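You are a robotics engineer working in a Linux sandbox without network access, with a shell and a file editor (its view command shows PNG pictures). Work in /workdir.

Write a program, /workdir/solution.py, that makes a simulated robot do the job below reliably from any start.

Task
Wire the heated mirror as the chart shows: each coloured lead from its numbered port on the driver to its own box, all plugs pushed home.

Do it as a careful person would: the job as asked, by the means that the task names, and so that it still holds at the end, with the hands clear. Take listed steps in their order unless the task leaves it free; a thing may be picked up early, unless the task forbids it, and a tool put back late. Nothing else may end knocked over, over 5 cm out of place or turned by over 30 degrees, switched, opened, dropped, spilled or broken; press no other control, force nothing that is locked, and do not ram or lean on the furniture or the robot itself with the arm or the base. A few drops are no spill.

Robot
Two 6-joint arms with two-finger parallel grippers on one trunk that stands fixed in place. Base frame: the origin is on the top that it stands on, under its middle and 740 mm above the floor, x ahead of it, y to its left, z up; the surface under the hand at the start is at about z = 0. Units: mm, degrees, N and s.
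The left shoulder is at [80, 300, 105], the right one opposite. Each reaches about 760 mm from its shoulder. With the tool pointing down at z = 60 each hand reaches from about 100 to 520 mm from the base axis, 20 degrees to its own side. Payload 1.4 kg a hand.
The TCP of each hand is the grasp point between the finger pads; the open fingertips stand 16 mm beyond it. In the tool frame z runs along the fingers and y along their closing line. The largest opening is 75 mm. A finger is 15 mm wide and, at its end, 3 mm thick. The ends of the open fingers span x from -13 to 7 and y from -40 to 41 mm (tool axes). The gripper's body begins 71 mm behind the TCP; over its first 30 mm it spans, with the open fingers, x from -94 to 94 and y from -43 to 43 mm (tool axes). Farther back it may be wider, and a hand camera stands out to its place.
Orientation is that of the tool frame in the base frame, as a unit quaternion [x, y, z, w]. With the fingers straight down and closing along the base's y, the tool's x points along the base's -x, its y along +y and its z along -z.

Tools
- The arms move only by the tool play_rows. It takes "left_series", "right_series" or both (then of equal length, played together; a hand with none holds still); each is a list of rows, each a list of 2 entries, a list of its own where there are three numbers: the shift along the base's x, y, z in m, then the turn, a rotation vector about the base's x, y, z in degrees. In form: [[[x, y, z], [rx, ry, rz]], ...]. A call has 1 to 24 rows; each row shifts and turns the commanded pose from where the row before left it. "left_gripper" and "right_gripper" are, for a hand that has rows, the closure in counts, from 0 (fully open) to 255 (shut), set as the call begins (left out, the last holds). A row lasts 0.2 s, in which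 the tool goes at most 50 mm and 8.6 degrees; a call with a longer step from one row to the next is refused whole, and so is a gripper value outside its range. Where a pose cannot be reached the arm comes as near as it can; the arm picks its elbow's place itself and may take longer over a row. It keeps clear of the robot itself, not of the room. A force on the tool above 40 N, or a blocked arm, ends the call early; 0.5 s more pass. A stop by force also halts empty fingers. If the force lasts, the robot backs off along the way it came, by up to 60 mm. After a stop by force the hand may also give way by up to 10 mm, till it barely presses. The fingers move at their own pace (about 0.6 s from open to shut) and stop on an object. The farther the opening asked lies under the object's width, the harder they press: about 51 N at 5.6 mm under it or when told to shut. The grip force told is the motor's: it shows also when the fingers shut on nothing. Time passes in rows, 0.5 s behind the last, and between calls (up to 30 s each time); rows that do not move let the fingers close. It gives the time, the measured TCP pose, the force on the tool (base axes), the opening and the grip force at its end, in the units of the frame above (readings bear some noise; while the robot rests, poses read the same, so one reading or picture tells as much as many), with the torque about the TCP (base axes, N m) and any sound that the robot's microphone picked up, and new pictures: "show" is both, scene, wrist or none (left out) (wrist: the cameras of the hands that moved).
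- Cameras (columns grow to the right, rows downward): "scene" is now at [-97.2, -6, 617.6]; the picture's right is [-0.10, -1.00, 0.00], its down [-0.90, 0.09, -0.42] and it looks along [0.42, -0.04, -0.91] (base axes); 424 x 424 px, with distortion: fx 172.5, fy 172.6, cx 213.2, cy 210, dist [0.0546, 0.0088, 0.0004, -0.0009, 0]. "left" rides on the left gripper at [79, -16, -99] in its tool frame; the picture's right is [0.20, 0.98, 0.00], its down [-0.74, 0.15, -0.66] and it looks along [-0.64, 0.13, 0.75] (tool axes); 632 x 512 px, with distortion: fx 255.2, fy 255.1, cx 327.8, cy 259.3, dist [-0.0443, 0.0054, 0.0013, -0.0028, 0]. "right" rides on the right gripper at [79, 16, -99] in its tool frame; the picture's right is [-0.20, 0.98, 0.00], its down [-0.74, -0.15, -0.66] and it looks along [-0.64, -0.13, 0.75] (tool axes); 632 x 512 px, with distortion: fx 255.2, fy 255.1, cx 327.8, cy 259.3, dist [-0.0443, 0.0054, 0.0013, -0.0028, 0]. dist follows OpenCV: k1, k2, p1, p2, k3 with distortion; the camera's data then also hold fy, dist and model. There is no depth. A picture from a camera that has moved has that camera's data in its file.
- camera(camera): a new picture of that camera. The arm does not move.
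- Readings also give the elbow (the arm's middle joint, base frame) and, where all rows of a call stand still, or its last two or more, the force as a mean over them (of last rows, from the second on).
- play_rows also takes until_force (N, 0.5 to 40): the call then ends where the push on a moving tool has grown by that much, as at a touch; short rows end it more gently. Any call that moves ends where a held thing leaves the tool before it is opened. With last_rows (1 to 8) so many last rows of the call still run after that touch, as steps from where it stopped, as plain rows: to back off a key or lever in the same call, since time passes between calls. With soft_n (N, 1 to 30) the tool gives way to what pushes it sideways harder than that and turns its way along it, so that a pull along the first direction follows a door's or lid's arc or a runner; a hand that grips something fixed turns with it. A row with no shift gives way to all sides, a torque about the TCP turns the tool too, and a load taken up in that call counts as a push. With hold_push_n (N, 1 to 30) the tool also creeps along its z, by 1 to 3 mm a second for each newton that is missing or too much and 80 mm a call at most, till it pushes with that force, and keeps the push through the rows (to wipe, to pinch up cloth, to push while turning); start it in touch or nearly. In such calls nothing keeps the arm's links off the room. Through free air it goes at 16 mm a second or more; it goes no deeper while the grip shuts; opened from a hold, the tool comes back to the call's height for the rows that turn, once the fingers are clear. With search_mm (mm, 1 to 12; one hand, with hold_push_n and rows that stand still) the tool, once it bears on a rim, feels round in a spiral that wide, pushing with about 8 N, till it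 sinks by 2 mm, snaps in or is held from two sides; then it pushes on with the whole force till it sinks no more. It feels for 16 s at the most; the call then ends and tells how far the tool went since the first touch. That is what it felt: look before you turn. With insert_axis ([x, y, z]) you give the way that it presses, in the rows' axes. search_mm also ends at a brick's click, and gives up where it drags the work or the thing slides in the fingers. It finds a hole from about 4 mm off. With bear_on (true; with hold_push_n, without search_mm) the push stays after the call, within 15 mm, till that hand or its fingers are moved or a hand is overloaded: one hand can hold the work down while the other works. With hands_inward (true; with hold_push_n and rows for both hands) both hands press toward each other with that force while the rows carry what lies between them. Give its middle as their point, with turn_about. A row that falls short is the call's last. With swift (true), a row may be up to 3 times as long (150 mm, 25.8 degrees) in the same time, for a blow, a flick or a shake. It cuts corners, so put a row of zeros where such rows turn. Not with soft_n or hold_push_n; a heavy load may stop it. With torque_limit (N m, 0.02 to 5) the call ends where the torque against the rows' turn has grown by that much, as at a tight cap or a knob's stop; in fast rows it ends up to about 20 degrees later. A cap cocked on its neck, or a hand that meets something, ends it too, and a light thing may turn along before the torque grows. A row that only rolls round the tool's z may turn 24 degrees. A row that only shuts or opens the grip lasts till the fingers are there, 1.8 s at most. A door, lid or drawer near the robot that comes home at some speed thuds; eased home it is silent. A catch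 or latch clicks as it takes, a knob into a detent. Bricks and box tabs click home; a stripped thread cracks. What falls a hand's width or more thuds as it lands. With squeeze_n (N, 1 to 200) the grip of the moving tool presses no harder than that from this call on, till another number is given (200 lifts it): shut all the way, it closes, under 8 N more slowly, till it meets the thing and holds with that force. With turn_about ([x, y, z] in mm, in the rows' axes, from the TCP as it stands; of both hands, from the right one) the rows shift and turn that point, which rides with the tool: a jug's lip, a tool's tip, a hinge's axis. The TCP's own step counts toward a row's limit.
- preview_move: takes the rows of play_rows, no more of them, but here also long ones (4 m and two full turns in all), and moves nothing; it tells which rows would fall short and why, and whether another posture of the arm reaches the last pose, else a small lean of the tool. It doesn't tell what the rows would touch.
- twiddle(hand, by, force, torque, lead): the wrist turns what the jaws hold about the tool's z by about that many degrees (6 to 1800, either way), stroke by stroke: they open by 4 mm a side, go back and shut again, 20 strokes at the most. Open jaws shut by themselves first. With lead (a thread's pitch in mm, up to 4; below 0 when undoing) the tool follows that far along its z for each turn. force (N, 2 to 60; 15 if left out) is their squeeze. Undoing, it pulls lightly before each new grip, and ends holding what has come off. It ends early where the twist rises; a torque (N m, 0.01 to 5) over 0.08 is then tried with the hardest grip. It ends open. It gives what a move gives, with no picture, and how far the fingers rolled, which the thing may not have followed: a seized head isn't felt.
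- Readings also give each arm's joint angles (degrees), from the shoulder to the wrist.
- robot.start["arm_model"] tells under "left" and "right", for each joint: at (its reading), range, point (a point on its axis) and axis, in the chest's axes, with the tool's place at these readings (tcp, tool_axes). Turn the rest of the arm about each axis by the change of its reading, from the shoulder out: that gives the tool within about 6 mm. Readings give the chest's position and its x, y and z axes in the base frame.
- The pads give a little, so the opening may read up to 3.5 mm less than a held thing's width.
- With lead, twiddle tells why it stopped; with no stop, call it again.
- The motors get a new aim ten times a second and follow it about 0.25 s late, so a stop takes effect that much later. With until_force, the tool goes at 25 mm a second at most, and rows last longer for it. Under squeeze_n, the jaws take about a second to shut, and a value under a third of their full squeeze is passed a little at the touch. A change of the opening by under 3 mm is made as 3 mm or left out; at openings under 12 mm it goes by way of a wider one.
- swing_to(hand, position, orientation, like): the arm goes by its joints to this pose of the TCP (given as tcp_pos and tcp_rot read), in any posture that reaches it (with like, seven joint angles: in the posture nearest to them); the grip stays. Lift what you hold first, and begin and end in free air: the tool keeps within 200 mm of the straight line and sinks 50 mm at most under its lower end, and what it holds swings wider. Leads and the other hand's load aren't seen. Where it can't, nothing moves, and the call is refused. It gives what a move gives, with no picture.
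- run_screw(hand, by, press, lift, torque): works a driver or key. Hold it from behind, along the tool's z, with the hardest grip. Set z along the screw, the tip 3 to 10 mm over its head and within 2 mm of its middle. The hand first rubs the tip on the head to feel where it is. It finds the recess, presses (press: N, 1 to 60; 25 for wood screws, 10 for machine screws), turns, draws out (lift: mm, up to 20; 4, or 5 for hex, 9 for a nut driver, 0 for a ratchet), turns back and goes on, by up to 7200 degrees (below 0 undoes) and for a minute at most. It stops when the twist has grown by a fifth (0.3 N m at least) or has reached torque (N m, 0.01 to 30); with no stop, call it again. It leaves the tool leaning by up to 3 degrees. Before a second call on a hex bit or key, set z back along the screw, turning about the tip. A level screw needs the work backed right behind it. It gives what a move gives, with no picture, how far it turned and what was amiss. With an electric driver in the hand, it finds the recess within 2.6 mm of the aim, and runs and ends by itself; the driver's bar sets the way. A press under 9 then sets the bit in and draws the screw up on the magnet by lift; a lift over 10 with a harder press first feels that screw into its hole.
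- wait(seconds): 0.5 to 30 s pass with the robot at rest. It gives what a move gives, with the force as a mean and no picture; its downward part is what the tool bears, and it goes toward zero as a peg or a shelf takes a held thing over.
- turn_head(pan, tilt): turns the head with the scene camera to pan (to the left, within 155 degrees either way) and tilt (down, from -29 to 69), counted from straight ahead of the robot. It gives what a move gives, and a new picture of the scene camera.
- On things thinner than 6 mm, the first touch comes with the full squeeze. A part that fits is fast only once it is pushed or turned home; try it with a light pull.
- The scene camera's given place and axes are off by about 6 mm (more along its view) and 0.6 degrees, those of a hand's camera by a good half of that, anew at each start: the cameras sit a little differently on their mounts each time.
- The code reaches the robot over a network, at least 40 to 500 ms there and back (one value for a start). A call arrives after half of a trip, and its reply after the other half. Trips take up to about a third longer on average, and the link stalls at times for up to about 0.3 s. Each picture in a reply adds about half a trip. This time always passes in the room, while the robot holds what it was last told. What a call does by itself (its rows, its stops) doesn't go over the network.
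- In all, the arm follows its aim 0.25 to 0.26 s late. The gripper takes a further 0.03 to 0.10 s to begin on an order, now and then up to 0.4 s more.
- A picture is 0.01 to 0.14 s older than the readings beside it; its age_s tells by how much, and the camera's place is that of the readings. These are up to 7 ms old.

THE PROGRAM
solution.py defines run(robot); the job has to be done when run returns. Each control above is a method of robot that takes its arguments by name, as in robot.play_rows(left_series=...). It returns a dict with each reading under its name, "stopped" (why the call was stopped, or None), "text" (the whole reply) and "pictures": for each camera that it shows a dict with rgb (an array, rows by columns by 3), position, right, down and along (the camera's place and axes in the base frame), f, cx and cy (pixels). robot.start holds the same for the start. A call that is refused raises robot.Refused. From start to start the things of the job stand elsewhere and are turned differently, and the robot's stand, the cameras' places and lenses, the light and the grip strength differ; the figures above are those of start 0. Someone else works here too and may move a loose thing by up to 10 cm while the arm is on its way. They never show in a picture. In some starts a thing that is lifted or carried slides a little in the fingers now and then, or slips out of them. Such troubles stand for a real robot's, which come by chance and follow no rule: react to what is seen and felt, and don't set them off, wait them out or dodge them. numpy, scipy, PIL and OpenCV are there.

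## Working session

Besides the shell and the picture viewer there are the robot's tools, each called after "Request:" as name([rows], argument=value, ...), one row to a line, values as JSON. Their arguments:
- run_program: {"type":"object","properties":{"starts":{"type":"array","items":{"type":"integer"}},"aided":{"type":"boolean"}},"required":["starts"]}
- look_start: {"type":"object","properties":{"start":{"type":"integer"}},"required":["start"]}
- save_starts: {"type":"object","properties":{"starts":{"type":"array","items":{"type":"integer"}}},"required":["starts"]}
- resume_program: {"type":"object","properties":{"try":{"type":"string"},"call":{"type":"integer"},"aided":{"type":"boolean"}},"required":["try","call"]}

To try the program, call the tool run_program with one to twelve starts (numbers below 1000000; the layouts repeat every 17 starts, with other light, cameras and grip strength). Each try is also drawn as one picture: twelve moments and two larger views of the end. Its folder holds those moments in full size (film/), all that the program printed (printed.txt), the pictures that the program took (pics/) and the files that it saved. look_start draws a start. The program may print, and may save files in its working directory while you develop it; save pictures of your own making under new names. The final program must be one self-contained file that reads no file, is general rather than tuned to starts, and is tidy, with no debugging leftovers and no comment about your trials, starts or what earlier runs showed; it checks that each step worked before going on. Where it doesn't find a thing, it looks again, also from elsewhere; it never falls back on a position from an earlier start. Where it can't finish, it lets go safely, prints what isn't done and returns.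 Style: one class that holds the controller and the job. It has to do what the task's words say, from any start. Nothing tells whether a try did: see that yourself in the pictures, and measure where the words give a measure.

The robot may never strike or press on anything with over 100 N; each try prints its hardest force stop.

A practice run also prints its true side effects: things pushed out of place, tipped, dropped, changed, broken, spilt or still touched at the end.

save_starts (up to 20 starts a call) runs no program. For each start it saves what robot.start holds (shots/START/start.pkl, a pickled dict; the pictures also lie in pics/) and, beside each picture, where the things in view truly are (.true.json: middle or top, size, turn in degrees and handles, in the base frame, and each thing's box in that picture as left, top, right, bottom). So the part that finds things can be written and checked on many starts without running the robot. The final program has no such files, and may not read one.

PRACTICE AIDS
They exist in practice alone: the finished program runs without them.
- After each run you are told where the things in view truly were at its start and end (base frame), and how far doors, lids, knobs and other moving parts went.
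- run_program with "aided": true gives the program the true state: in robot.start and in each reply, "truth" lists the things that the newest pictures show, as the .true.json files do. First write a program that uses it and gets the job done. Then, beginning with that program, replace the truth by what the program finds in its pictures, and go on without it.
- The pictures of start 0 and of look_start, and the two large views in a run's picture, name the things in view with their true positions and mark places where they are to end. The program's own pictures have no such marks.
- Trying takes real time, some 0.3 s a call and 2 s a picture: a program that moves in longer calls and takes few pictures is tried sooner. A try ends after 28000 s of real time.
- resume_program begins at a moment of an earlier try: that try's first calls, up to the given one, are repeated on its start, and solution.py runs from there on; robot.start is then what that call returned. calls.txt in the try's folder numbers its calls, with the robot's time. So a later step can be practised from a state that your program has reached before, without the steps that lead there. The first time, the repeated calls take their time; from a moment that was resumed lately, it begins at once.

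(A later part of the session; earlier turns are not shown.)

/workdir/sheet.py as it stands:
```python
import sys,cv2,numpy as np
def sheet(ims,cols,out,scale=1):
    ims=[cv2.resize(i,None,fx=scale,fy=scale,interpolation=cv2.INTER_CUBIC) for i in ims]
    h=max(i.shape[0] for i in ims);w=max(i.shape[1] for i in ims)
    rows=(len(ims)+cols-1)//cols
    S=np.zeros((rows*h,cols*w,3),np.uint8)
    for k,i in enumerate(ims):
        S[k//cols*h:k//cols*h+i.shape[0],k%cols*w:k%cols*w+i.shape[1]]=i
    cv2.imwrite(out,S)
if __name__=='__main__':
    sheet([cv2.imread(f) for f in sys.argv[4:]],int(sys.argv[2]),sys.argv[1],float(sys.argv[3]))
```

```bash
cd /workdir && sed -n 720,1010p part_b.py; cat dev.py
```

```text
        joints, way = joints_for(hand, np.array([first, last])), [first]
        for point, share in zip(points[1:], np.minimum(1.3 * lengths / lengths[-1], 1)):
            pose = tool_pose(hand, (1 - share) * joints[0] + share * joints[1])
            pose = turned(z=heading_of(point - base) - heading_of(pose[:3, 3] - base)) @ pose
            way.append(self.eased(hand, frame(pose[:3, :3], point)))
        free = (room_in(self.joints(hand, np.array(way))).min() > -5
                and self.within_reach({hand: self.sketch(hand, way + [last], 18)}))
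        self.go(hand, *(way + [last] if free else self.arch(hand, last)), pace=22.0)

    def lay(self):
        """Lays the held plug on the glass, coming in along its pin so that the cord trails."""
        hand, spot = self.held.hand, self.held.move.spot
        self.carry(spot @ shifted(-20, 0, 50))
        self.watch()
        self.go(hand, self.holding(spot @ shifted(-12, 0, 10)), pace=15.0)
        self.watch((0, 13))
        self.go(hand, self.holding(spot @ shifted(z=0.3)), pace=5.0)
        self.laid.append(spot)
        self.release(hand)

    def put_down(self):
        """Lays the held plug on the glass, unless it sticks in a socket. Then it is left there."""
        held = self.held
        if self.gap(held.hand) < 10.5 or (held.socket and not self.withdraw(held.socket)):
            self.release(held.hand)
        else:
            self.park(OTHER[held.hand])
            if box_distance(moved(inv(self.mirror) @ self.held_plug(), [PIN_ROOT])) < 12:
                self.slide(-12, 6.0)
            self.lay()

    # ---- plugging in

    def tip_before(self, name):
        """Where the held pin's tip is, counted from the mouth of this socket."""
        return moved(inv(self.mirror @ socket_pose(name)) @ self.held_plug(), (BODY[0] + PIN_LENGTH[self.held.colour], 0, 0))

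    def bring_before(self, name):
        """Carries the held plug to a little before its socket. False if it is not held well enough to go on."""
        held = self.held
        before = seat_of(name) @ shifted(-PIN_LENGTH[held.colour] - 24, 0, AIM_ABOVE) @ turned(x=held.move.lean)
        self.carry(shifted(z=40) @ before)
        if not (self.watch() and held.secure):
            return False
        for distance in (0, 9):
            self.go(held.hand, self.holding(before @ shifted(distance)), pace=12.0)
            self.watch((0, 13))
        return held.secure

    def line_up(self, name, aside):
        """Brings the pin's tip up to the hole along its axis. The joints stick and slip, so it looks at each step."""
        hand, axes, aim = self.held.hand, (self.mirror @ socket_pose(name))[:3, :3], (0, aside, AIM_ABOVE)
        tip, lead = self.tip_before(name) - aim, np.zeros(3)
        for step in range(10):
            away = max(2.5, -0.45 * tip[0]) if norm(tip[1:]) < 2.5 or tip[0] < -6 else 6.0
            self.go(hand, shifted(*axes @ ((-away, 0, 0) - tip)) @ self.tool(hand), pace=4.0)
            seen, tip = self.watch((0, 13)), self.tip_before(name) - aim
            lead += (-away, 0, 0) - tip
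            if not self.held.secure or norm(lead) > 18:
                return False
            if seen and tip[0] > -5 and norm(tip[1:]) < 0.7 + 0.1 * step:
                return True
        return False

    def push_from(self, tool, name, force):
        """The push into a socket from this pose of the tool that holds the plug."""
        hand = self.held.hand
        joints = self.joints(hand, tool)
        axis = (tool_pose(hand, joints) @ inv(tool) @ self.mirror @ socket_pose(name))[:3, 0]
        return SimpleNamespace(hand=hand, joints=joints, point=moved(self.held.pose, PIN_ROOT), force=force * axis)

    def brace(self, name):
        """Sets the free hand's shut fingers on the glass where they can hold the mirror against the push."""
        other = OTHER[self.held.hand]
        tool = self.holding(seat_of(name) @ shifted(-5) @ turned(x=self.held.move.lean))
        braces = self.braces(other, name)
        for margin, force in ((12, FIRM_PUSH), (4, FIRM_PUSH), (4, 23)):
            brace = self.find_brace(braces, self.push_from(tool, name, force), margin, 12)
            if brace is not None:
                self.spent_braces.append(brace)
                on_mirror = inv(self.mirror) @ brace
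                self.go(other, *self.arch(other, shifted(z=50) @ brace, CARRY_Z + 10), closure=SHUT)
                self.look(other)
                self.go(other, self.mirror @ shifted(z=-3) @ on_mirror, pace=8.0)
                return
        raise Setback('the free hand cannot hold the mirror')

    def push(self, name, force, rocking):
        """One push along the pin, as near to this force as the arms have room for, let up again at once.

        False if they have no room.
        """
        hand, other, rows = self.held.hand, OTHER[self.held.hand], range(23)
        shares = np.interp(rows, (2, 9, 12, 19), (0, 1, 1, 0))
        touches = np.interp(rows, (0, 2, 20, 22), (0, 1, 1, 0))
        nods = rocking * np.interp(rows, (0, 2, 9, 12, 19, 21), (0, -1, -1, 1, 1, 0))
        for less, rock in product((0, 2, 4, 6, 8), (1, 0)):
            push = self.push_from(self.tool(hand), name, force - less)
            paths = {hand: push_aims(push, shares, rock * nods),
                     other: brace_aims(push, self.read_joints(other), shares, touches)}
            series = {side + '_series': rows_along(path) for side, path in paths.items()}
            if (norm(list(series.values()), axis=-1) < (0.049, 8.5)).all() and self.within_reach(paths):
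                self.call('play_rows', **series)
                return True
        return False

    def drive_home(self, name, forces, rocking):
        """Pushes ever harder till the plug snaps home. Gives up if the pin has missed the hole."""
        for force in forces:
            while not self.push(name, force, rocking if force > 20 else 0):
                if len(self.spent_braces) > 2:
                    raise Setback('the arms have no room to push')
                self.brace(name)
            stopped = self.state['stopped']
            if 'snap' not in self.sounds:
                self.watch((13, 39))
            if 'snap' in self.sounds or stopped or self.tip_before(name)[0] < 2 or not self.held.secure:
                break
        return 'snap' in self.sounds

    def withdraw(self, name):
        """Pulls lightly on the plug. Tells whether it came away; if not, the pull is let up again."""
        def place():
            return moved(inv(self.mirror @ socket_pose(name)), self.tool(self.held.hand)[:3, 3])[0]

        start, depth = place(), np.clip(self.tip_before(name)[0], 0, PIN_LENGTH[self.held.colour])
        self.slide(-depth - 15, 4.0)
        seen = self.watch((0, 13, 39))
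        if seen and start - place() > depth + 5:
            self.held.socket = None
            return True
        self.slide(depth + 15 - (start - place()), 4.0)
        return False

    def note_miss(self, name, depth):
        """The pin has met the box's face when it seemed this deep in. That tells how far from the camera it is held."""
        held = self.held
        slope = (inv(self.mirror @ socket_pose(name)) @ self.tool(held.hand) @ held.taken)[0, :3] @ held.sight
        change = np.clip(-depth * slope / (slope ** 2 + 0.05), -8, 8) * (1.0 if depth < 2 else 0.5)
        held.felt += change
        held.pose = held.taken @ shifted(*change * held.sight) @ inv(held.taken) @ held.pose

    def insert(self, name):
        """Takes the held plug to its socket and pushes it home. If that fails, it is still held."""
        hand, colour, move = self.held.hand, self.held.colour, self.held.move
        if not (self.held.socket or self.bring_before(name)):
            return False
        self.brace(name)
        self.sounds = ''
        for count, (aside, forces) in enumerate(TRIES):
            if not self.held.socket:
                if not self.line_up(name, aside):
                    return False
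                self.held.socket = name
                self.slide(4 - self.tip_before(name)[0], 2.0)
            if self.drive_home(name, forces, ROCKING * (-1) ** count):
                return True
            depth = self.tip_before(name)[0]
            if self.withdraw(name):
                self.note_miss(name, depth)
                self.sounds = ''
            elif name in self.snapped and count and depth > PIN_LENGTH[colour] - 2.5:
                return True
            else:
                self.let_go(hand)
                self.grasp(colour, self.hanging_in(name, move.lean), move, name)
        return False

    # ---- the job itself

    def fetch(self, colour, name):
        """Finds a loose plug of a lead and takes it with the grip that suits it best. False if it has moved."""
        plug = self.seek(colour)
        self.origins.setdefault(colour, plug)
        self.last_seen[colour] = plug[:3, 3]
        move = cheapest(self.plan(colour, plug, name))
        for _ in range(3):
            self.fumbles[move.index] += 1
            self.travel(move.hand, shifted(z=60) @ plug @ move.grip, closure=OPEN)
            view = self.look_at_mirror(move.hand) if self.on_glass(plug[:3, 3]) else self.look(move.hand, ())
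            expected, plug = plug, self.follow(view, colour, plug, 40)
            if plug is None:
                break
            moves = self.plan(colour, plug, name)
            move = moves[move.index]
            if move.cost < cheapest(moves).cost + FUMBLE_COST + 0.5 and expected[:3, 0] @ plug[:3, 0] > 0.8:
                return self.take(colour, plug, move)
            move = cheapest(moves)
        return False

    def resume(self, colour, name):
        """Goes back to the plug that was left part way in a socket."""
        move = cheapest(self.plan(colour, self.hanging_in(name), name))
        self.fumbles[move.index] += 1
        self.travel(move.hand, shifted(z=50) @ self.hanging_in(name, move.lean) @ move.grip, closure=OPEN)
        if not self.look_at_mirror(move.hand).registered:
            return False
        self.go(move.hand, self.eased(move.hand, shifted(z=20) @ self.hanging_in(name, move.lean) @ move.grip))
        self.look(move.hand, (0, 13))
        self.grasp(colour, self.hanging_in(name, move.lean), move, name)
        return True

    def advance(self, colour, name):
        """Moves a plug of a lead a step on: into its socket, or to where a better grip can take it."""
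        self.spent_braces = []
        self.weigh_endings(name)
        if not (self.resume if name in self.hanging else self.fetch)(colour, name):
            return
        move = self.held.move
        self.fumbles.clear()
        self.failures[name, move.index] += move.ends
        if move.ends and self.held.secure and self.insert(name):
            self.held, self.laid, self.seated[name] = None, [], colour
            self.snapped.add(name)
            self.expect_other_end(colour, name)
            self.release(move.hand)
        else:
            self.put_down()

    def expect_other_end(self, colour, name):
        """The lead's other plug has stayed where the lead lay, or has been drawn along as far as the cord needs."""
        tail = moved(self.mirror @ seat_of(name), (-50, 0, 0))
        way = self.origins[colour][:3, 3] - tail
        self.last_seen[colour] = tail + way * min(1.0, (CORD_LENGTH - 20) / norm(way))

    def recover(self):
        """Puts down what is held and takes both hands away, as far as each of these steps is possible."""
        for step in (lambda: self.held and self.put_down(), lambda: self.held and self.release(self.held.hand),
                     lambda: self.park('left'), lambda: self.park('right'), lambda: self.park('left')):
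            try:
                step()
            except Setback as setback:
                print(f'Setback: {setback}')

    def wire(self, colour):
        """Plugs in a lead, first at the driver, then at its box."""
        setbacks = 0
        for _ in range(16):
            names = [name for name in self.wiring[colour] if name not in self.seated]
            if not names or setbacks > 5 or self.state['time'] > TIME_ALLOWED:
                return
            try:
                self.advance(colour, names[0])
            except Setback as setback:
                print(f'Setback: {setback}')
                setbacks += 1
                self.recover()

    def looks_home(self, name):
        """Whether the plug in this socket is home, as seen from one place or another."""
        sightings = 0
        for offset in ((0, 0, 0), (-45, 25, 0), (-45, -25, 0)):
            view = self.overlook(moved(self.mirror @ seat_of(name), offset))
            depth = self.depth_in(view, self.seated[name], name) if view.registered else None
            if depth is not None and depth < 3.5:
                return True
            sightings += view.registered
        return not sightings

    def inspect(self):
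        """Looks at each plug that was pushed home. One that is no longer so counts as loose again."""
        for name in sorted(self.seated, key=lambda name: SOCKETS[name][1]):
            if not self.looks_home(name):
                self.last_seen[self.seated.pop(name)] = (self.mirror @ seat_of(name))[:3, 3]
                self.hanging[name] = 2.0

    def survey(self):
        self.find_wiring()
        scene = self.find_mirror()
        self.last_seen = {colour: place for colour in COLOURS for place in spot_plugs(scene, colour)[:1]}
        self.order.sort(key=lambda colour: norm(self.last_seen.get(colour, np.full(2, 2000))[:2] - self.mirror[:2, 3]))

    def work(self):
        for _ in range(3):
            for colour in self.order:
                self.wire(colour)
            self.inspect()
            if len(self.seated) == len(SOCKETS):
                return

    def run(self):
        try:
            self.survey()
            self.work()
        except Setback as setback:
            print(f'Given up: {setback}')
        self.recover()
        missing = [name for name in SOCKETS if name not in self.seated]
        print(f'Not done: no plug is home in {", ".join(missing)}.' if missing else 'All plugs are home.')


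import pickle, time as _time, traceback
np.set_printoptions(precision=1, suppress=True, linewidth=200)
def p6(T): return np.r_[T[:3,3],Rotation.from_matrix(T[:3,:3]).as_euler('xyz',degrees=True)]
class Stream:
    def append(s,e):
        with open('looks.pkl','ab') as f: pickle.dump(e,f)
class Dev(MirrorWirer):
    def __init__(s,robot):
        super().__init__(robot); s.n=0; s.looks=Stream(); s.snaps={}; s.truth=robot.start.get('truth',[]); s.t0=_time.time(); s.ref=np.eye(4); s.npv=0
    def say(s,*a):
        with open('trace.txt','a') as f: print('%3d %4.0f'%(s.n,s.state['time']),*a,file=f)
    def call(s,name,**k):
        try: o=super().call(name,**k)
        except Setback as e: s.say('REFUSED',e); raise
        s.n+=1
        if o.get('truth'): s.truth=o['truth']
        if o.get('pictures'): s.pic=o['pictures']
        if o.get('stopped'): s.say('STOP',o['stopped'][:160])
        if o.get('heard'): s.say('HEARD',o['heard'])
        odd=[l for l in o.get('text','').split('\n') if l.strip() and not l.startswith(('right_','left_','right joints','left joints','chest','head','time','stop','heard','picture','scene'))]
        if odd and name=='play_rows': s.say('TEXT',str(odd)[:300])
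        if name=='preview_move' and 'short' in o['text'] and not getattr(s,'quiet',0): s.say('    preview',re.sub(r'row [\d, ]+\(','(',o['text'].replace('\n',' '))[:110])
        if name=='turn_head': s.looks.append(dict(n=s.n,hand='scene',pic=s.packed('scene')))
        return o
    def packed(s,c):
        pic=dict(s.pic[c]); pic['rgb']=cv2.imencode('.jpg',pic['rgb'],[cv2.IMWRITE_JPEG_QUALITY,97,cv2.IMWRITE_JPEG_SAMPLING_FACTOR,cv2.IMWRITE_JPEG_SAMPLING_FACTOR_444])[1]; return pic
    def true(s,name,near=None):
        T=[t for t in s.truth if t['name']==name]
        if near is not None: T=sorted(T,key=lambda t:norm(np.array(t['centre'])-near))[:1]
        return [(*map(int,t['centre']),t.get('yaw'),t.get('tilt')) for t in T]
    def look(s,hand,spread=(13,)):
        b=s.tool(hand); v=super().look(hand,spread); s.view=v
        s.say('    look',hand[0],'%d %.2f'%(v.fit.good,v.fit.share) if spread else '-','' if v.registered else 'NOREG','corr',p6(inv(b)@s.tool(hand)),'F',s.state[hand+'_force'],'gap',s.gap(hand))
        s.looks.append(dict(n=s.n,hand=hand,pic=s.packed(hand),camera=v.camera,mirror=s.mirror,tic=s.tool_in_camera[hand],gap=s.gap(hand),reg=v.registered,truth=s.truth,held=dict(vars(s.held)) if s.held else None,seated=dict(s.seated),state={k:x for k,x in s.state.items() if k not in('pictures','truth','text')}))
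        return v
    def follow(s,view,colour,expected,within):
        p=super().follow(view,colour,expected,within);s.say('   plug',p6(p),s.true(colour+' plug',p[:3,3])) if p is not None else s.say('LOST',colour,p6(expected),s.true(colour+' plug'));return p
    def seek(s,colour):
        n=s.n;p=super().seek(colour);s.say('  seek',colour,'calls',s.n-n,p6(inv(s.mirror)@p)[[0,1,2,4,5]],s.true(colour+' plug',p[:3,3]));return p
    def fit_held(s,view,near):
        f=super().fit_held(view,near);s.heldtxt='none' if f is None else str(p6(f)[[0,1,2,4]]);return f
    def watch(s,spreads=None):
        r=super().watch(spreads);p=inv(s.mirror)@s.held_plug();T=s.true(s.held.colour+' plug',(s.mirror@p)[:3,3]);M=[t for t in s.truth if t['name']=='heated mirror'];tr=''
        if M: s.M=flat_pose(*M[0]['centre'][:2],0,M[0]['yaw']+90)
        if T and hasattr(s,'M'): tr=moved(inv(s.M@s.ref),T[0][:3])
        s.say('   at',p6(inv(s.ref)@p),'true',tr,T[0][4] if T else '','held',s.heldtxt,'' if s.held.secure else 'INSECURE %s'%moved(inv(s.held.pose),FINGERTIP),'' if s.view.registered else 'NOREG');return r
    def grasp(s,colour,plug,move,socket=None):
        n=s.n;super().grasp(colour,plug,move,socket);s.say('  took',move.hand,move.index,'gap',s.gap(move.hand),'calls',s.n-n,'REGRIP' if socket else '',moved(inv(s.held.pose),FINGERTIP))
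    def withdraw(s,name):
        r=super().withdraw(name);s.say('   FREE' if r else '   STUCK');return r
    def note_miss(s,name,depth):
        super().note_miss(name,depth);s.say('   felt %.1f depth %.1f'%(s.held.felt,depth))
    def carry(s,goal):
        s.high=0;super().carry(goal)
        if s.high: s.say('   CARRIED HIGH')
    def arch(s,hand,goal,height=TRAVEL_Z):
        if height==TRAVEL_Z: s.high=1
        return super().arch(hand,goal,height)
    def line_up(s,*a):
        r=super().line_up(*a)
        if not r: s.say('   LINEUP FAILED')
        return r
    def advance(s,colour,name):
        s.snaps[s.n]=pickle.dumps({k:v for k,v in vars(s).items() if k in KEEP});s.say('ADVANCE',colour,name)
        if s.n>MAXCALLS: raise RuntimeError('too many calls')
        super().advance(colour,name)
    def push(s,name,force,rock):
        n=s.n;s.quiet=True;r=super().push(name,force,rock);s.quiet=False;s.say('   push',force,s.sounds,'' if r else 'NOROOM','' if s.n-n==2 else 'reduced %d'%(s.n-n-2));return r
    def brace(s,name):
        n=s.n;super().brace(name);h=OTHER[s.held.hand];s.say('   braced',h,moved(inv(s.mirror)@s.tool(h),FINGERTIP),'tilt %.0f'%np.degrees(np.arccos(-s.tool(h)[2,2])),'calls',s.n-n)
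    def depth_in(s,view,colour,name):
        d=super().depth_in(view,colour,name)
        if d is not None or name in s.seated: s.say('   depth',colour,name,d and round(d,1))
        return d
    def weigh_endings(s,name):
        n=s.n;s.quiet=True;super().weigh_endings(name);s.quiet=False
        if s.n>n: s.say(' endings',name,s.endings[name].costs,s.endings[name].leans,'calls',s.n-n)
    def find_brace(s,*a):
        q=getattr(s,'quiet',0);s.quiet=True;r=super().find_brace(*a);s.quiet=q;return r
    def plan(s,colour,plug,*e):
        M=super().plan(colour,plug,*e);name=e[0];s.planned=getattr(s,'planned',None)
        if s.planned==s.n: return M
        s.planned=s.n;i=int(np.argmin([m.cost for m in M]));m=M[i]
        s.say(' plan',colour,name,'from',p6(inv(s.mirror)@plug)[[0,1,5]],np.array([x.cost for x in M]),i,('END lean %d'%m.lean) if m.ends else p6(m.spot)[[0,1,5]]);return M
    def lay(s):
        s.ref=s.held.move.spot;s.say('LAY',s.held.colour,s.held.hand,s.held.move.index,p6(s.ref)[[0,1,5]]);super().lay()
    def insert(s,name):
        m=s.held.move;s.ref=seat_of(name);s.say('INSERT',s.held.colour,s.held.hand,m.index,name,'lean',m.lean,'mirror',s.estimate[12:],s.true('heated mirror'));r=super().insert(name);s.say('SEATED' if r else 'FAILED',name,s.estimate[12:]);return r
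    def inspect(s):
        s.snaps[s.n]=pickle.dumps({k:v for k,v in vars(s).items() if k in KEEP});s.say('INSPECT');super().inspect()
    def recover(s):
        import sys;s.say('SETBACK',sys.exc_info()[1]);s.backs=getattr(s,'backs',0)+1
        if s.backs>MAXBACK or s.n>MAXCALLS: raise RuntimeError('too many setbacks')
        super().recover()
    def save(s):
        s.say('END',len(s.seated),'real %.0f s cpu %.0f'%(_time.time()-s.t0,_time.process_time()));pickle.dump(s.snaps,open('snaps.pkl','wb'))
import re
KEEP=('estimate','covariance','residual','tool_in_camera','held','wiring','origins','last_seen','failures','fumbles','seated','cords','order','snapped','hanging','endings','laid')
RESUME=None;MAXBACK=5;MAXCALLS=1500
def run(robot):
    s=Dev(robot)
    try:
        if RESUME:
            vars(s).update(pickle.loads(pickle.load(open('/workdir/runs/%s/snaps.pkl'%RESUME[0],'rb'))[RESUME[1]]));s.n=RESUME[1];s.survey=lambda:None
        s.run()
    except Exception: s.say('CRASH',traceback.format_exc()[-700:].replace('\n',' | '));print('CRASH',traceback.format_exc()[-80:])
    finally:s.save()
```

```bash
cd /workdir; ls runs | tail -30; ls runs/032_start27; cat ev.py | head -60; cat t37.py
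```

```text
026_start5
027_start0
027_start10
027_start12
027_start13
027_start16
027_start3
027_start4
027_start5
027_start6
027_start7
028_start6
029_start10
029_start6
030_start10
030_start6
031_start0
031_start10
031_start5
031_start9
032_start18
032_start19
032_start21
032_start23
032_start25
032_start26
032_start27
032_start28
032_start31
032_start32
calls.txt
film
film.png
looks.pkl
pics
printed.txt
snaps.pkl
solution.py
trace.txt
# ev.py RUN [from to]: one line per advance
import re,sys
def sq(s): return re.sub(r'\.(?=[ \]])','',re.sub(r' +',' ',s).replace('[ ','[').replace(' ]',']'))
def ints(s): return '(%s)'%','.join('%d'%round(float(x)) for x in re.findall(r'-?\d+\.?\d*',s))
a,b=(int(sys.argv[2]),int(sys.argv[3])) if len(sys.argv)>2 else (0,9999)
line='';last=None;rep=0
def flush():
    global line,last,rep
    k=re.sub(r'^\d+ |\(.*?\)','',line)
    if k==last and 'SEATED' not in k: rep+=1
    else:
        if rep: print('   ... x%d'%rep)
        rep=0
        if line: print(line)
    last=k;line=''
for l in open('runs/%s/trace.txt'%sys.argv[1]):
    w=l.split()
    if not w or not w[0].isdigit() or not a<=int(w[0])<=b: continue
    k=w[2]
    if k=='ADVANCE': flush();line='%s %s>%s'%(w[0],w[3][:3],''.join(w[4:]))
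    elif k=='seek': m=re.search(r'\[(.*?)\]',l).group(1).split();line+=' @'+ints(' '.join([m[0],m[1],m[4]]))
    elif k=='LAY': line+=' LAY %s%d%s'%(w[4][0],int(w[5])%4,ints(re.search(r'\[(.*?)\]',l).group(1)))
    elif k=='INSERT': line+=' INS %s%d/%s'%(w[4][0],int(w[5])%4,w[w.index('lean')+1])
    elif k=='push': line+=' p'+w[3]
    elif k in('SEATED','FAILED','LOST','LINEUP','CARRIED','INSPECT','STOP','TEXT','FREE','STUCK'): line+=' '+k
    elif k in('SETBACK','CRASH','END','NOTE'): line+=' '+k+' '+' '.join(w[3:])[-60:]
    elif k=='depth' and 'INSPECT' in line: line+=' '+w[-1]
flush();flush()
# offline check of the planner over all layouts: sequence of moves for each plug
import json,glob,time,sys,pickle
exec(open('part_a.py').read()+open('part_b.py').read())
np.set_printoptions(precision=0,suppress=True,linewidth=200)
class R:
    start={}
M=pickle.load(open('mirrors.pkl','rb'))
class S(MirrorWirer):
    def park(s,h): pass
    def find_brace(s,braces,push,margin,count):
        b=body_clearance(push.hand,tool_pose(push.hand,loaded(push.hand,push.joints,push.point,push.force)))
        return 1 if b>0 and (s.brace_costs(braces,push)-braces.cost)[np.argsort(s.brace_costs(braces,push))[:3]].min()<1 else None
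W={'yellow':['1','LAMP A'],'blue':['2','SENSOR'],'red':['3','HEATER'],'green':['4','LAMP B']}
for st in map(int,sys.argv[1:]):
    T=[t for f in glob.glob(f'shots/{st}/pics/*.true.json') for t in (lambda j:j if isinstance(j,list) else j.get('things',[]))(json.load(open(f)))]
    s=S(R);s.estimate[12:]=M[st];s.wiring=W;out='%d %s'%(st,s.estimate[12:])
    for c in ('green','yellow','blue','red'):
        P=[t for t in T if t['name']==c+' plug']
        if not P: continue
        t=min(P,key=lambda t:norm(np.array(t['centre'])-s.mirror[:3,3]));plug=flat_pose(*t['centre'],180+wrapped(2*(t['yaw']+90))/2);s.origins[c]=plug;txt=''
        for name in W[c]:
            txt+=' |';s.weigh_endings(name)
            for i in range(5):
                m=min(s.plan(c,plug,name),key=lambda m:m.cost);txt+=' %s%d'%(m.hand[0],m.index%7)+('(%.1f)'%m.cost if i==0 else '')
                if m.ends or np.isinf(m.cost): break
                k=np.argmin(np.abs(SPOTS-m.spot).sum((1,2)));bend=s.bends(c)[k];txt+='b%d'%bend if abs(bend)>25 else '';plug=s.mirror@m.spot@turned(z=-SPRING_BACK*bend)
            s.seated[name]=c;s.expect_other_end(c,name);p=s.last_seen[c];plug=flat_pose(*p[:2],7,heading_of(p-moved(s.mirror,(0,-150*s.side(c),0)))-15*s.side(c))
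        out+=' '+c[0].upper()+txt[2:]
    print(' '.join(out.replace('. ',' ').replace('.]',']').split()))
```

View /workdir/runs/032_start27/film.png

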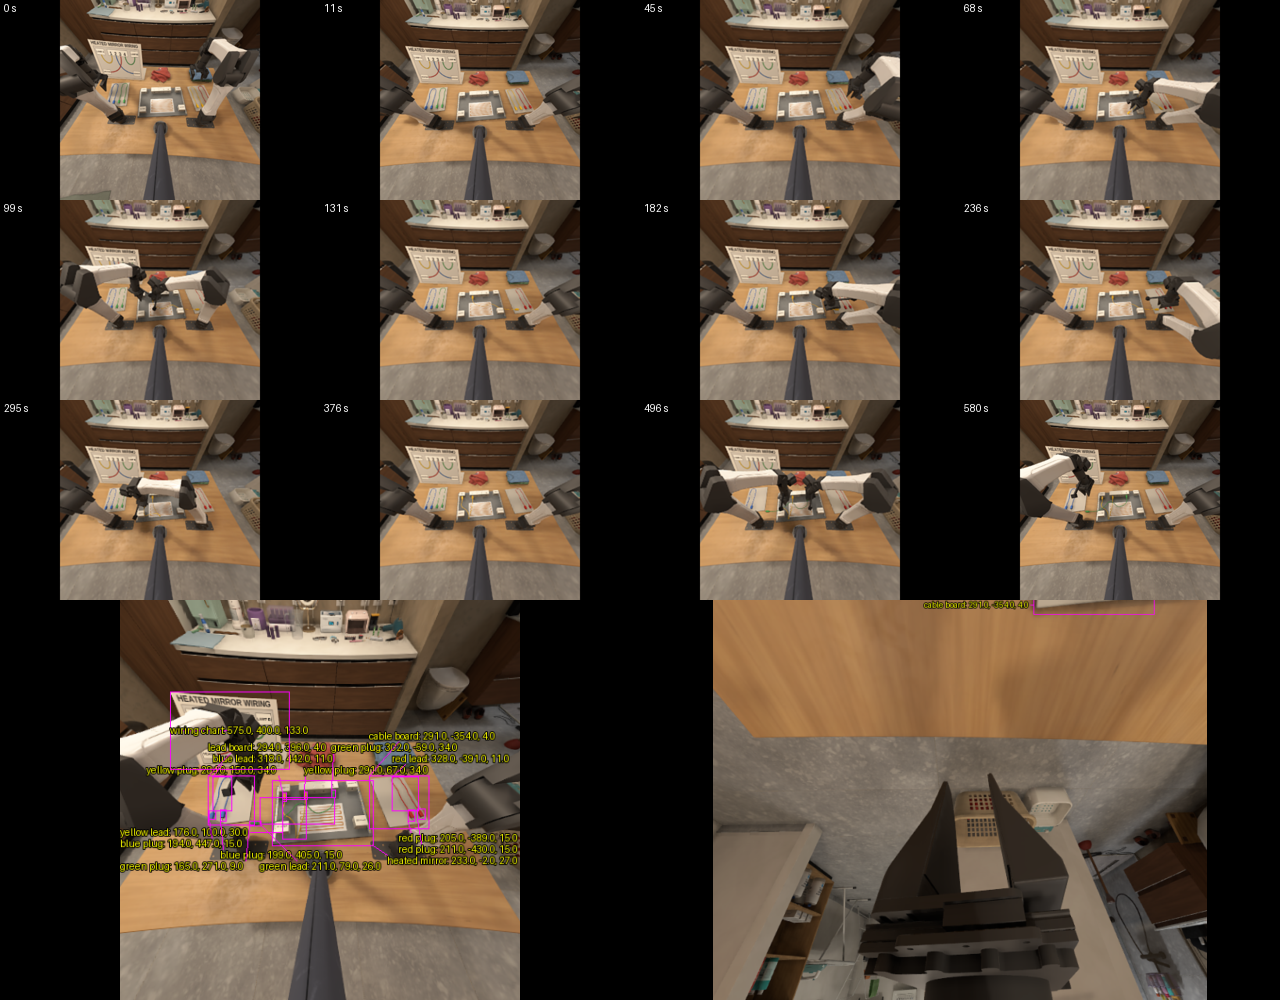

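```bash
cd /workdir && python3 ev.py 032_start27; python3 ev.py 032_start32; python3 ev.py 032_start25; cat t60.py; cat t59.py; cat dv.py
```

```text
14 yel>1 @(-62,-301,-176) LAY r1(-95,-60,120)
61 yel>1 @(-88,-60,124) INS r3/20 p14 p20 SEATED
97 yel>LAMPA @(-76,-305,-93) STOP SETBACK  after the stop); the commanded pose is now the measured one
   ... x1
143 yel>LAMPA @(-77,-305,-93)
   ... x1
161 yel>LAMPA @(-76,-305,-93) LAY r3(10,150,-12)
185 yel>LAMPA @(11,153,8) INS l0/0 p14 p20 p26 SEATED
228 gre>4 @(2,333,-178) LAY l2(-80,0,-132)
269 gre>4 @(-79,2,-115) LAY l0(10,-75,12)
292 gre>4 @(9,-88,-32) INS r3/10 p14 p20 SEATED
328 gre>LAMPB @(-44,278,81) SETBACK no hand can take the plug where it is
   ... x2
352 gre>LAMPB @(-44,278,81) SETBACK no hand can take the plug where it is CRASH ^^^^^^^^^^^^^^^^^^^^^^^^ | RuntimeError: too many setbacks | END 3 real 1086 s cpu 140
13 blu>2 TEXT @(-70,502,156) LAY l1(-80,15,-120)
69 blu>2 @(-77,31,-95) INS l0/0 p14 SEATED
101 blu>SENSOR @(-38,415,84) LAY l2(-80,-60,-120)
136 blu>SENSOR @(-78,-60,-96) INS r0/20 p14 p20 STOP p26 STUCK p16 p22 SEATED SETBACK the right hand did not arrive
191 yel>1 @(-71,-312,158) LAY r0(-35,-45,120)
218 yel>1 @(-34,-50,99) INS r3/20 p14 SEATED
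260 yel>LAMPA @(-89,-292,-100) LAY r0(10,-60,120)
284 yel>LAMPA @(-9,-31,77) LAY l1(10,150,96)
303 yel>LAMPA @(8,135,46) INS l0/0 p14 FREE p16 SEATED
349 gre>4 @(-97,341,142) STOP SETBACK  after the stop); the commanded pose is now the measured one
   ... x3
414 gre>4 @(-99,349,153) SETBACK the left hand did not arrive CRASH ^^^^^^^^^^^^^^^^^^^^^^^^ | RuntimeError: too many setbacks | END 4 real 1463 s cpu 124
14 gre>4 @(-1,308,-179) LAY r2(10,-60,-72)
49 gre>4 @(9,-55,-86) INS r3/0 p14 SEATED
83 gre>LAMPB @(-24,304,78) LAY l1(-80,60,-144)
106 gre>LAMPB @(-110,50,-141) LAY r0(-20,-135,-96)
125 gre>LAMPB @(-20,-135,-53) INS r3/0 p14 SEATED
169 yel>1 @(-94,-358,162) LAY r0(-35,45,108)
198 yel>1 @(-33,40,92) INS r3/0 p14 p20 SEATED
233 yel>LAMPA @(-105,-293,-103) STOP SETBACK  after the stop); the commanded pose is now the measured one
   ... x2
274 yel>LAMPA @(-105,-293,-104) LAY r0(-95,-15,108)
293 yel>LAMPA @(-103,-19,111) INS r3/42 p14 SEATED
325 blu>2 @(-12,395,-178) LAY l1(-80,60,-144)
352 blu>2 @(-77,60,-129) INS l0/-10 p14 SEATED
386 blu>SENSOR @(-23,385,85) LAY l1(-80,0,-144)
413 blu>SENSOR @(-78,-3,-102) INS r0/0 p14 p20 SEATED
452 red>3 @(-118,-437,162) LAY r0(-65,0,120)
509 red>3 @(-66,-4,106) INS r3/0 p14 p20 SEATED
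548 red>HEATER @(-105,-377,-99) LAY r3(-80,15,120)
583 red>HEATER @(-62,18,46) INS l3/-10 p14 SEATED INSPECT -1.1 0.0 -0.6 -1.1 -0.6 -1.2 -0.7 -0.4 SETBACK None END 8 real 2359 s cpu 168
import re,glob,numpy as np
for f in sorted(glob.glob('runs/027_*/trace.txt')+glob.glob('runs/032_*/trace.txt')):
    S={}
    for l in open(f):
        m=re.search(r'ADVANCE (\w+) (.*)',l)
        if m: c,name=m.group(1),m.group(2).strip();S.setdefault(c,dict(spots=[],first=None,partner=None))
        m=re.search(r'seek \w+ calls \d+ \[([^\]]*)\]',l)
        if m:
            p=[round(float(x)) for x in m.group(1).split()];k='first' if name.isdigit() else 'partner'
            if S[c][k] is None: S[c][k]=(p[0],p[1],p[4])
        m=re.search(r'LAY \w+ \w+ \d+ \[([^\]]*)\]',l)
        if m and name.isdigit(): S[c]['spots'].append(tuple(round(float(x)) for x in m.group(1).split()))
    print(f[5:-10],' | '.join('%s %s %s -> %s'%(c[0],v['first'][:2],v['spots'],v['partner']) for c,v in S.items() if c in('green','yellow') and v['partner']).replace(', ',','))
from dv import *
def rows(gap):
    R=[]
    for side in (1,-1):
        points=(FINGER_OUTLINE+[0,gap/2,0])*[1,side,1];risings=[(-1,-side,0.3)]*3+[(0,0,1)]+[(0,side,0.2)]*4
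        for start,end,rising,count in zip(points,points[1:],risings,(10,10,5,3,3,8,6,10)): R+=edge_samples(start,end,rising,0,count)
    return np.array(R)
ims=[]
for f in ('017_right','019_right'):
    j=json.load(open(f'runs/032_start18/pics/{f}.json'));print({k:v for k,v in j.items() if k in('f','fy','cx','cy','dist')});j['rgb']=cv2.imread(f'runs/032_start18/pics/{f}.png')[...,::-1];v=make_view(j);s=1
    R=np.array([[-.2*s,.98,0],[-.74,-.15*s,-.66],[-.64,-.13*s,.75]]).T;cam=frame(Rotation.from_matrix(R).as_matrix(),(79,16*s,-99))
    image=0.7*np.log(v.rgb.max(2)+10);rng=np.random.default_rng(0)
    for rot in (.35,1.5):
        F=[fit_outline(v,image,rows(75),inv(cam)@shifted(*rng.normal(0,6,3)),(9,6,4,3,2),np.array([6,6,6,rot,rot,rot]),inv(cam)) for i in range(80)]
        F.sort(key=lambda f:-f.good);print([(round(x.share,2),p6(cam@x.pose)) for x in F[:2]],sum(x.share>F[0].share-.03 for x in F))
    im=bgr(v,2);dots(im,project(v,moved(inv(cam),rows(75)[:,:3])),2,(0,255,0),2);dots(im,project(v,moved(F[0].pose,rows(75)[:,:3])),2,(255,0,255),2);ims.append(im[350:850,250:1150])
sheet(ims[:1],1,'v/a.png')
import pickle,json,time,glob
from part_a import *
import part_a as A
from sheet import sheet
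np.set_printoptions(precision=1,suppress=True,linewidth=170)
def bgr(v,sc=1): return cv2.resize(np.clip(v.rgb[...,::-1],0,255).astype(np.uint8),None,fx=sc,fy=sc,interpolation=cv2.INTER_CUBIC)
def dots(im,uv,sc,col,r=1):
    for u in uv: cv2.circle(im,tuple(((u+.5)*sc-.5).round().astype(int)),r,col,-1)
def drawplug(im,v,pose,c,sc):
    dots(im,project(v,moved(pose,plug_outline(v,pose,c)[:,:3])),sc,(255,0,255));dots(im,project(v,moved(pose,[[A.BODY[0]+PIN_LENGTH[c],0,0]])),sc,(255,255,0),2)
def drawmirror(im,v,pose,sc): dots(im,project(v,moved(pose,mirror_outline(v,pose)[:,:3])),sc,(0,200,0))
def p6(T): return np.r_[T[:3,3],Rotation.from_matrix(T[:3,:3]).as_euler('xyz',degrees=True)]
def tcp(o,h): return frame(Rotation.from_quat(o[h+'_tcp_rot']).as_matrix(),o[h+'_tcp_pos'])
def looks(run):
    L=[]
    with open(sorted(glob.glob(f'runs/{run}*/looks.pkl'),key=len)[0],'rb') as f:
        while f.peek(1):
            e=pickle.load(f);L+=e if isinstance(e,list) else [e]
    return L
def lview(e):
    v=make_view(dict(e['pic'],rgb=cv2.imdecode(e['pic']['rgb'],1)));v.blinds=gripper_solids(e['tic'],e['gap']);v.camera=e['camera'];return v
```

```bash
cd /workdir && python3 t60.py; ls shots | tr '\n' ' '; cat show.py film.py; python3 - <<'E'
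import pickle
M=pickle.load(open('/workdir/mirrors.pkl','rb'))
import numpy as np
np.set_printoptions(precision=0,suppress=True)
print({k:tuple(int(x) for x in v) for k,v in M.items()})
E
```

```text
027_start0 g (-120,292) [(-95,60,-108),(10,-150,-12),(10,-120,12),(10,-150,-36),(10,45,12),(10,-60,12)] -> (-79,218,117) | y (37,-349) [(-50,-75,132),(10,150,48)] -> (-14,-271,-77)
027_start10 y (-61,-302) [(-50,30,120),(10,150,-12)] -> (-81,-218,-123)
027_start12 y (-85,-303) [(-95,-60,108)] -> (-94,-301,-100) | g (-15,374) [(-65,-15,-132),(10,-150,-48)] -> (-28,268,86)
027_start13 y (-74,-274) [(-50,-60,120),(10,150,60)] -> (-68,-268,-97) | g (-93,343) [(-50,-45,-120)] -> (-77,314,93)
027_start16 y (-15,-288) [(-65,-60,132),(10,150,72)] -> (-25,-281,-91) | g (5,278) [(-80,-30,-120)] -> (78,259,127)
027_start3 y (-117,-311) [(-95,15,108)] -> (-114,-299,-111) | g (-5,336) [(-20,-90,-96)] -> (-4,307,77)
027_start4 g (-32,245) [(-95,-60,-108),(-5,-105,-108)] -> (90,244,121) | y (-69,-371) [(-35,-75,132),(-20,135,84)] -> (-78,-270,-105)
027_start5 y (-10,-375) [(-95,0,120)] -> (-36,-290,-77) | g (-111,321) [(10,-105,-72)] -> (-89,306,96)
027_start6 g (-96,339) [(-80,-60,-120)] -> (-96,303,101) | y (33,-326) [(-80,-60,132),(10,150,36)] -> (-14,-264,-86)
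027_start7 y (22,-342) [(-95,-60,108)] -> (-30,-296,-86) | g (-122,302) [(-35,-15,-120),(10,-135,-60)] -> (-104,278,114)
032_start18 
032_start19 y (-5,-311) [(-80,-60,132)] -> (-34,-306,-81) | g (-95,448) [(-65,15,-156)] -> (-69,306,93)
032_start21 g (-32,243) [(-95,-60,-108)] -> (-51,284,96) | y (-68,-370) [(-35,0,132),(-5,90,72)] -> (-72,-300,-90)
032_start23 y (32,-371) [(-80,-60,132)] -> (96,-247,-119) | g (-99,337) [(10,-45,-108)] -> (-94,309,99)
032_start25 g (-1,308) [(10,-60,-72)] -> (-24,304,78) | y (-94,-358) [(-35,45,108)] -> (-105,-293,-103)
032_start26 g (-8,323) [(-95,-15,-108)] -> (-49,309,85) | y (-66,-286) [(-5,60,48)] -> (-66,-309,-87)
032_start27 y (-62,-301) [(-95,-60,120)] -> (-76,-305,-93) | g (2,333) [(-80,0,-132),(10,-75,12)] -> (-44,278,81)
032_start28 y (-109,-305) [(-95,-30,108)] -> (-103,-303,-104) | g (-16,314) [(-5,-15,-132),(10,-75,-72)] -> (-20,315,80)
032_start31 y (-104,-368) [(-95,0,108)] -> (-92,-297,-99) | g (-16,339) [(-20,-75,-84)] -> (-34,301,79)
032_start32 y (-71,-312) [(-35,-45,120)] -> (-89,-292,-100)
0 1 10 11 12 13 14 15 16 2 3 4 5 6 7 8 9 # show.py run n1 n2 ... : hand pictures with fitted mirror drawn
import sys
from dv import *
ims=[];run=None
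for a in sys.argv[1:]:
    if '_' in a: L=looks(a);continue
    e=min([e for e in L if e['hand']!='scene'],key=lambda e:abs(e['n']-int(a)));v=lview(e);im=bgr(v)
    drawmirror(im,v,inv(e['camera'])@e['mirror'],1)
    if e['held']: drawplug(im,v,e['tic']@e['held']['pose'],e['held']['colour'],1)
    cv2.putText(im,'%d %s %s'%(e['n'],e['hand'],e['reg']),(5,20),0,.6,(255,0,255),2);ims.append(im[:400,40:600])
sheet(ims,min(len(ims),3),'v/a.png')
# film.py RUN:idx ... : crops of the film frames round the table
import sys,glob,cv2
from sheet import sheet
ims=[]
for a in sys.argv[1:]:
    r,ix=a.split(':');F=sorted(glob.glob(f'runs/{r}/film/*.png'))
    for i in ix.split(','):
        im=cv2.imread(F[int(i)]);im=cv2.resize(im[110:260,195:465],None,fx=2,fy=2,interpolation=cv2.INTER_CUBIC)
        cv2.putText(im,r[4:]+' '+F[int(i)].split('/')[-1][:-4],(5,18),0,.55,(255,0,255),2);ims.append(im)
sheet(ims,min(3,len(ims)),'v/a.png')
{0: (288, -26, -11), 1: (294, -132, 1), 2: (300, 15, -6), 3: (305, -188, 11), 4: (330, 175, 3), 5: (300, -220, -11), 6: (242, -10, -10), 7: (318, -148, -12), 8: (321, -173, 4), 9: (303, 167, 3), 10: (233, -2, 5), 11: (319, -152, 4), 12: (290, 9, 7), 13: (279, 69, -3), 14: (317, -199, 3), 15: (281, 29, 1), 16: (280, 130, 3)}
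```

Request:
save_starts(starts=[100,101,102,103,104,105,106,107,108,109,110,111,112,113,114,115,116,117,118,119])

```text
shots/100: start.pkl, pics/000_scene.true.json, pics/000_right.true.json, pics/000_left.true.json
shots/101: start.pkl, pics/000_scene.true.json, pics/000_right.true.json, pics/000_left.true.json
shots/102: start.pkl, pics/000_scene.true.json, pics/000_right.true.json, pics/000_left.true.json
shots/103: start.pkl, pics/000_scene.true.json, pics/000_right.true.json, pics/000_left.true.json
shots/104: start.pkl, pics/000_scene.true.json, pics/000_right.true.json, pics/000_left.true.json
shots/105: start.pkl, pics/000_scene.true.json, pics/000_right.true.json, pics/000_left.true.json
shots/106: start.pkl, pics/000_scene.true.json, pics/000_right.true.json, pics/000_left.true.json
shots/107: start.pkl, pics/000_scene.true.json, pics/000_right.true.json, pics/000_left.true.json
shots/108: start.pkl, pics/000_scene.true.json, pics/000_right.true.json, pics/000_left.true.json
shots/109: start.pkl, pics/000_scene.true.json, pics/000_right.true.json, pics/000_left.true.json
shots/110: start.pkl, pics/000_scene.true.json, pics/000_right.true.json, pics/000_left.true.json
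shots/111: start.pkl, pics/000_scene.true.json, pics/000_right.true.json, pics/000_left.true.json
shots/112: start.pkl, pics/000_scene.true.json, pics/000_right.true.json, pics/000_left.true.json
shots/113: start.pkl, pics/000_scene.true.json, pics/000_right.true.json, pics/000_left.true.json
shots/114: start.pkl, pics/000_scene.true.json, pics/000_right.true.json, pics/000_left.true.json
shots/115: start.pkl, pics/000_scene.true.json, pics/000_right.true.json, pics/000_left.true.json
shots/116: start.pkl, pics/000_scene.true.json, pics/000_right.true.json, pics/000_left.true.json
shots/117: start.pkl, pics/000_scene.true.json, pics/000_right.true.json, pics/000_left.true.json
shots/118: start.pkl, pics/000_scene.true.json, pics/000_right.true.json, pics/000_left.true.json
shots/119: start.pkl, pics/000_scene.true.json, pics/000_right.true.json, pics/000_left.true.json
```

Request:
save_starts(starts=[120,121,122,123,124,125,126,127,128,129,130,131,132,133,134,135,136,137,138,139])

```text
shots/120: start.pkl, pics/000_scene.true.json, pics/000_right.true.json, pics/000_left.true.json
shots/121: start.pkl, pics/000_scene.true.json, pics/000_right.true.json, pics/000_left.true.json
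shots/122: start.pkl, pics/000_scene.true.json, pics/000_right.true.json, pics/000_left.true.json
shots/123: start.pkl, pics/000_scene.true.json, pics/000_right.true.json, pics/000_left.true.json
shots/124: start.pkl, pics/000_scene.true.json, pics/000_right.true.json, pics/000_left.true.json
shots/125: start.pkl, pics/000_scene.true.json, pics/000_right.true.json, pics/000_left.true.json
shots/126: start.pkl, pics/000_scene.true.json, pics/000_right.true.json, pics/000_left.true.json
shots/127: start.pkl, pics/000_scene.true.json, pics/000_right.true.json, pics/000_left.true.json
shots/128: start.pkl, pics/000_scene.true.json, pics/000_right.true.json, pics/000_left.true.json
shots/129: start.pkl, pics/000_scene.true.json, pics/000_right.true.json, pics/000_left.true.json
shots/130: start.pkl, pics/000_scene.true.json, pics/000_right.true.json, pics/000_left.true.json
shots/131: start.pkl, pics/000_scene.true.json, pics/000_right.true.json, pics/000_left.true.json
shots/132: start.pkl, pics/000_scene.true.json, pics/000_right.true.json, pics/000_left.true.json
shots/133: start.pkl, pics/000_scene.true.json, pics/000_right.true.json, pics/000_left.true.json
shots/134: start.pkl, pics/000_scene.true.json, pics/000_right.true.json, pics/000_left.true.json
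shots/135: start.pkl, pics/000_scene.true.json, pics/000_right.true.json, pics/000_left.true.json
shots/136: start.pkl, pics/000_scene.true.json, pics/000_right.true.json, pics/000_left.true.json
shots/137: start.pkl, pics/000_scene.true.json, pics/000_right.true.json, pics/000_left.true.json
shots/138: start.pkl, pics/000_scene.true.json, pics/000_right.true.json, pics/000_left.true.json
shots/139: start.pkl, pics/000_scene.true.json, pics/000_right.true.json, pics/000_left.true.json
```

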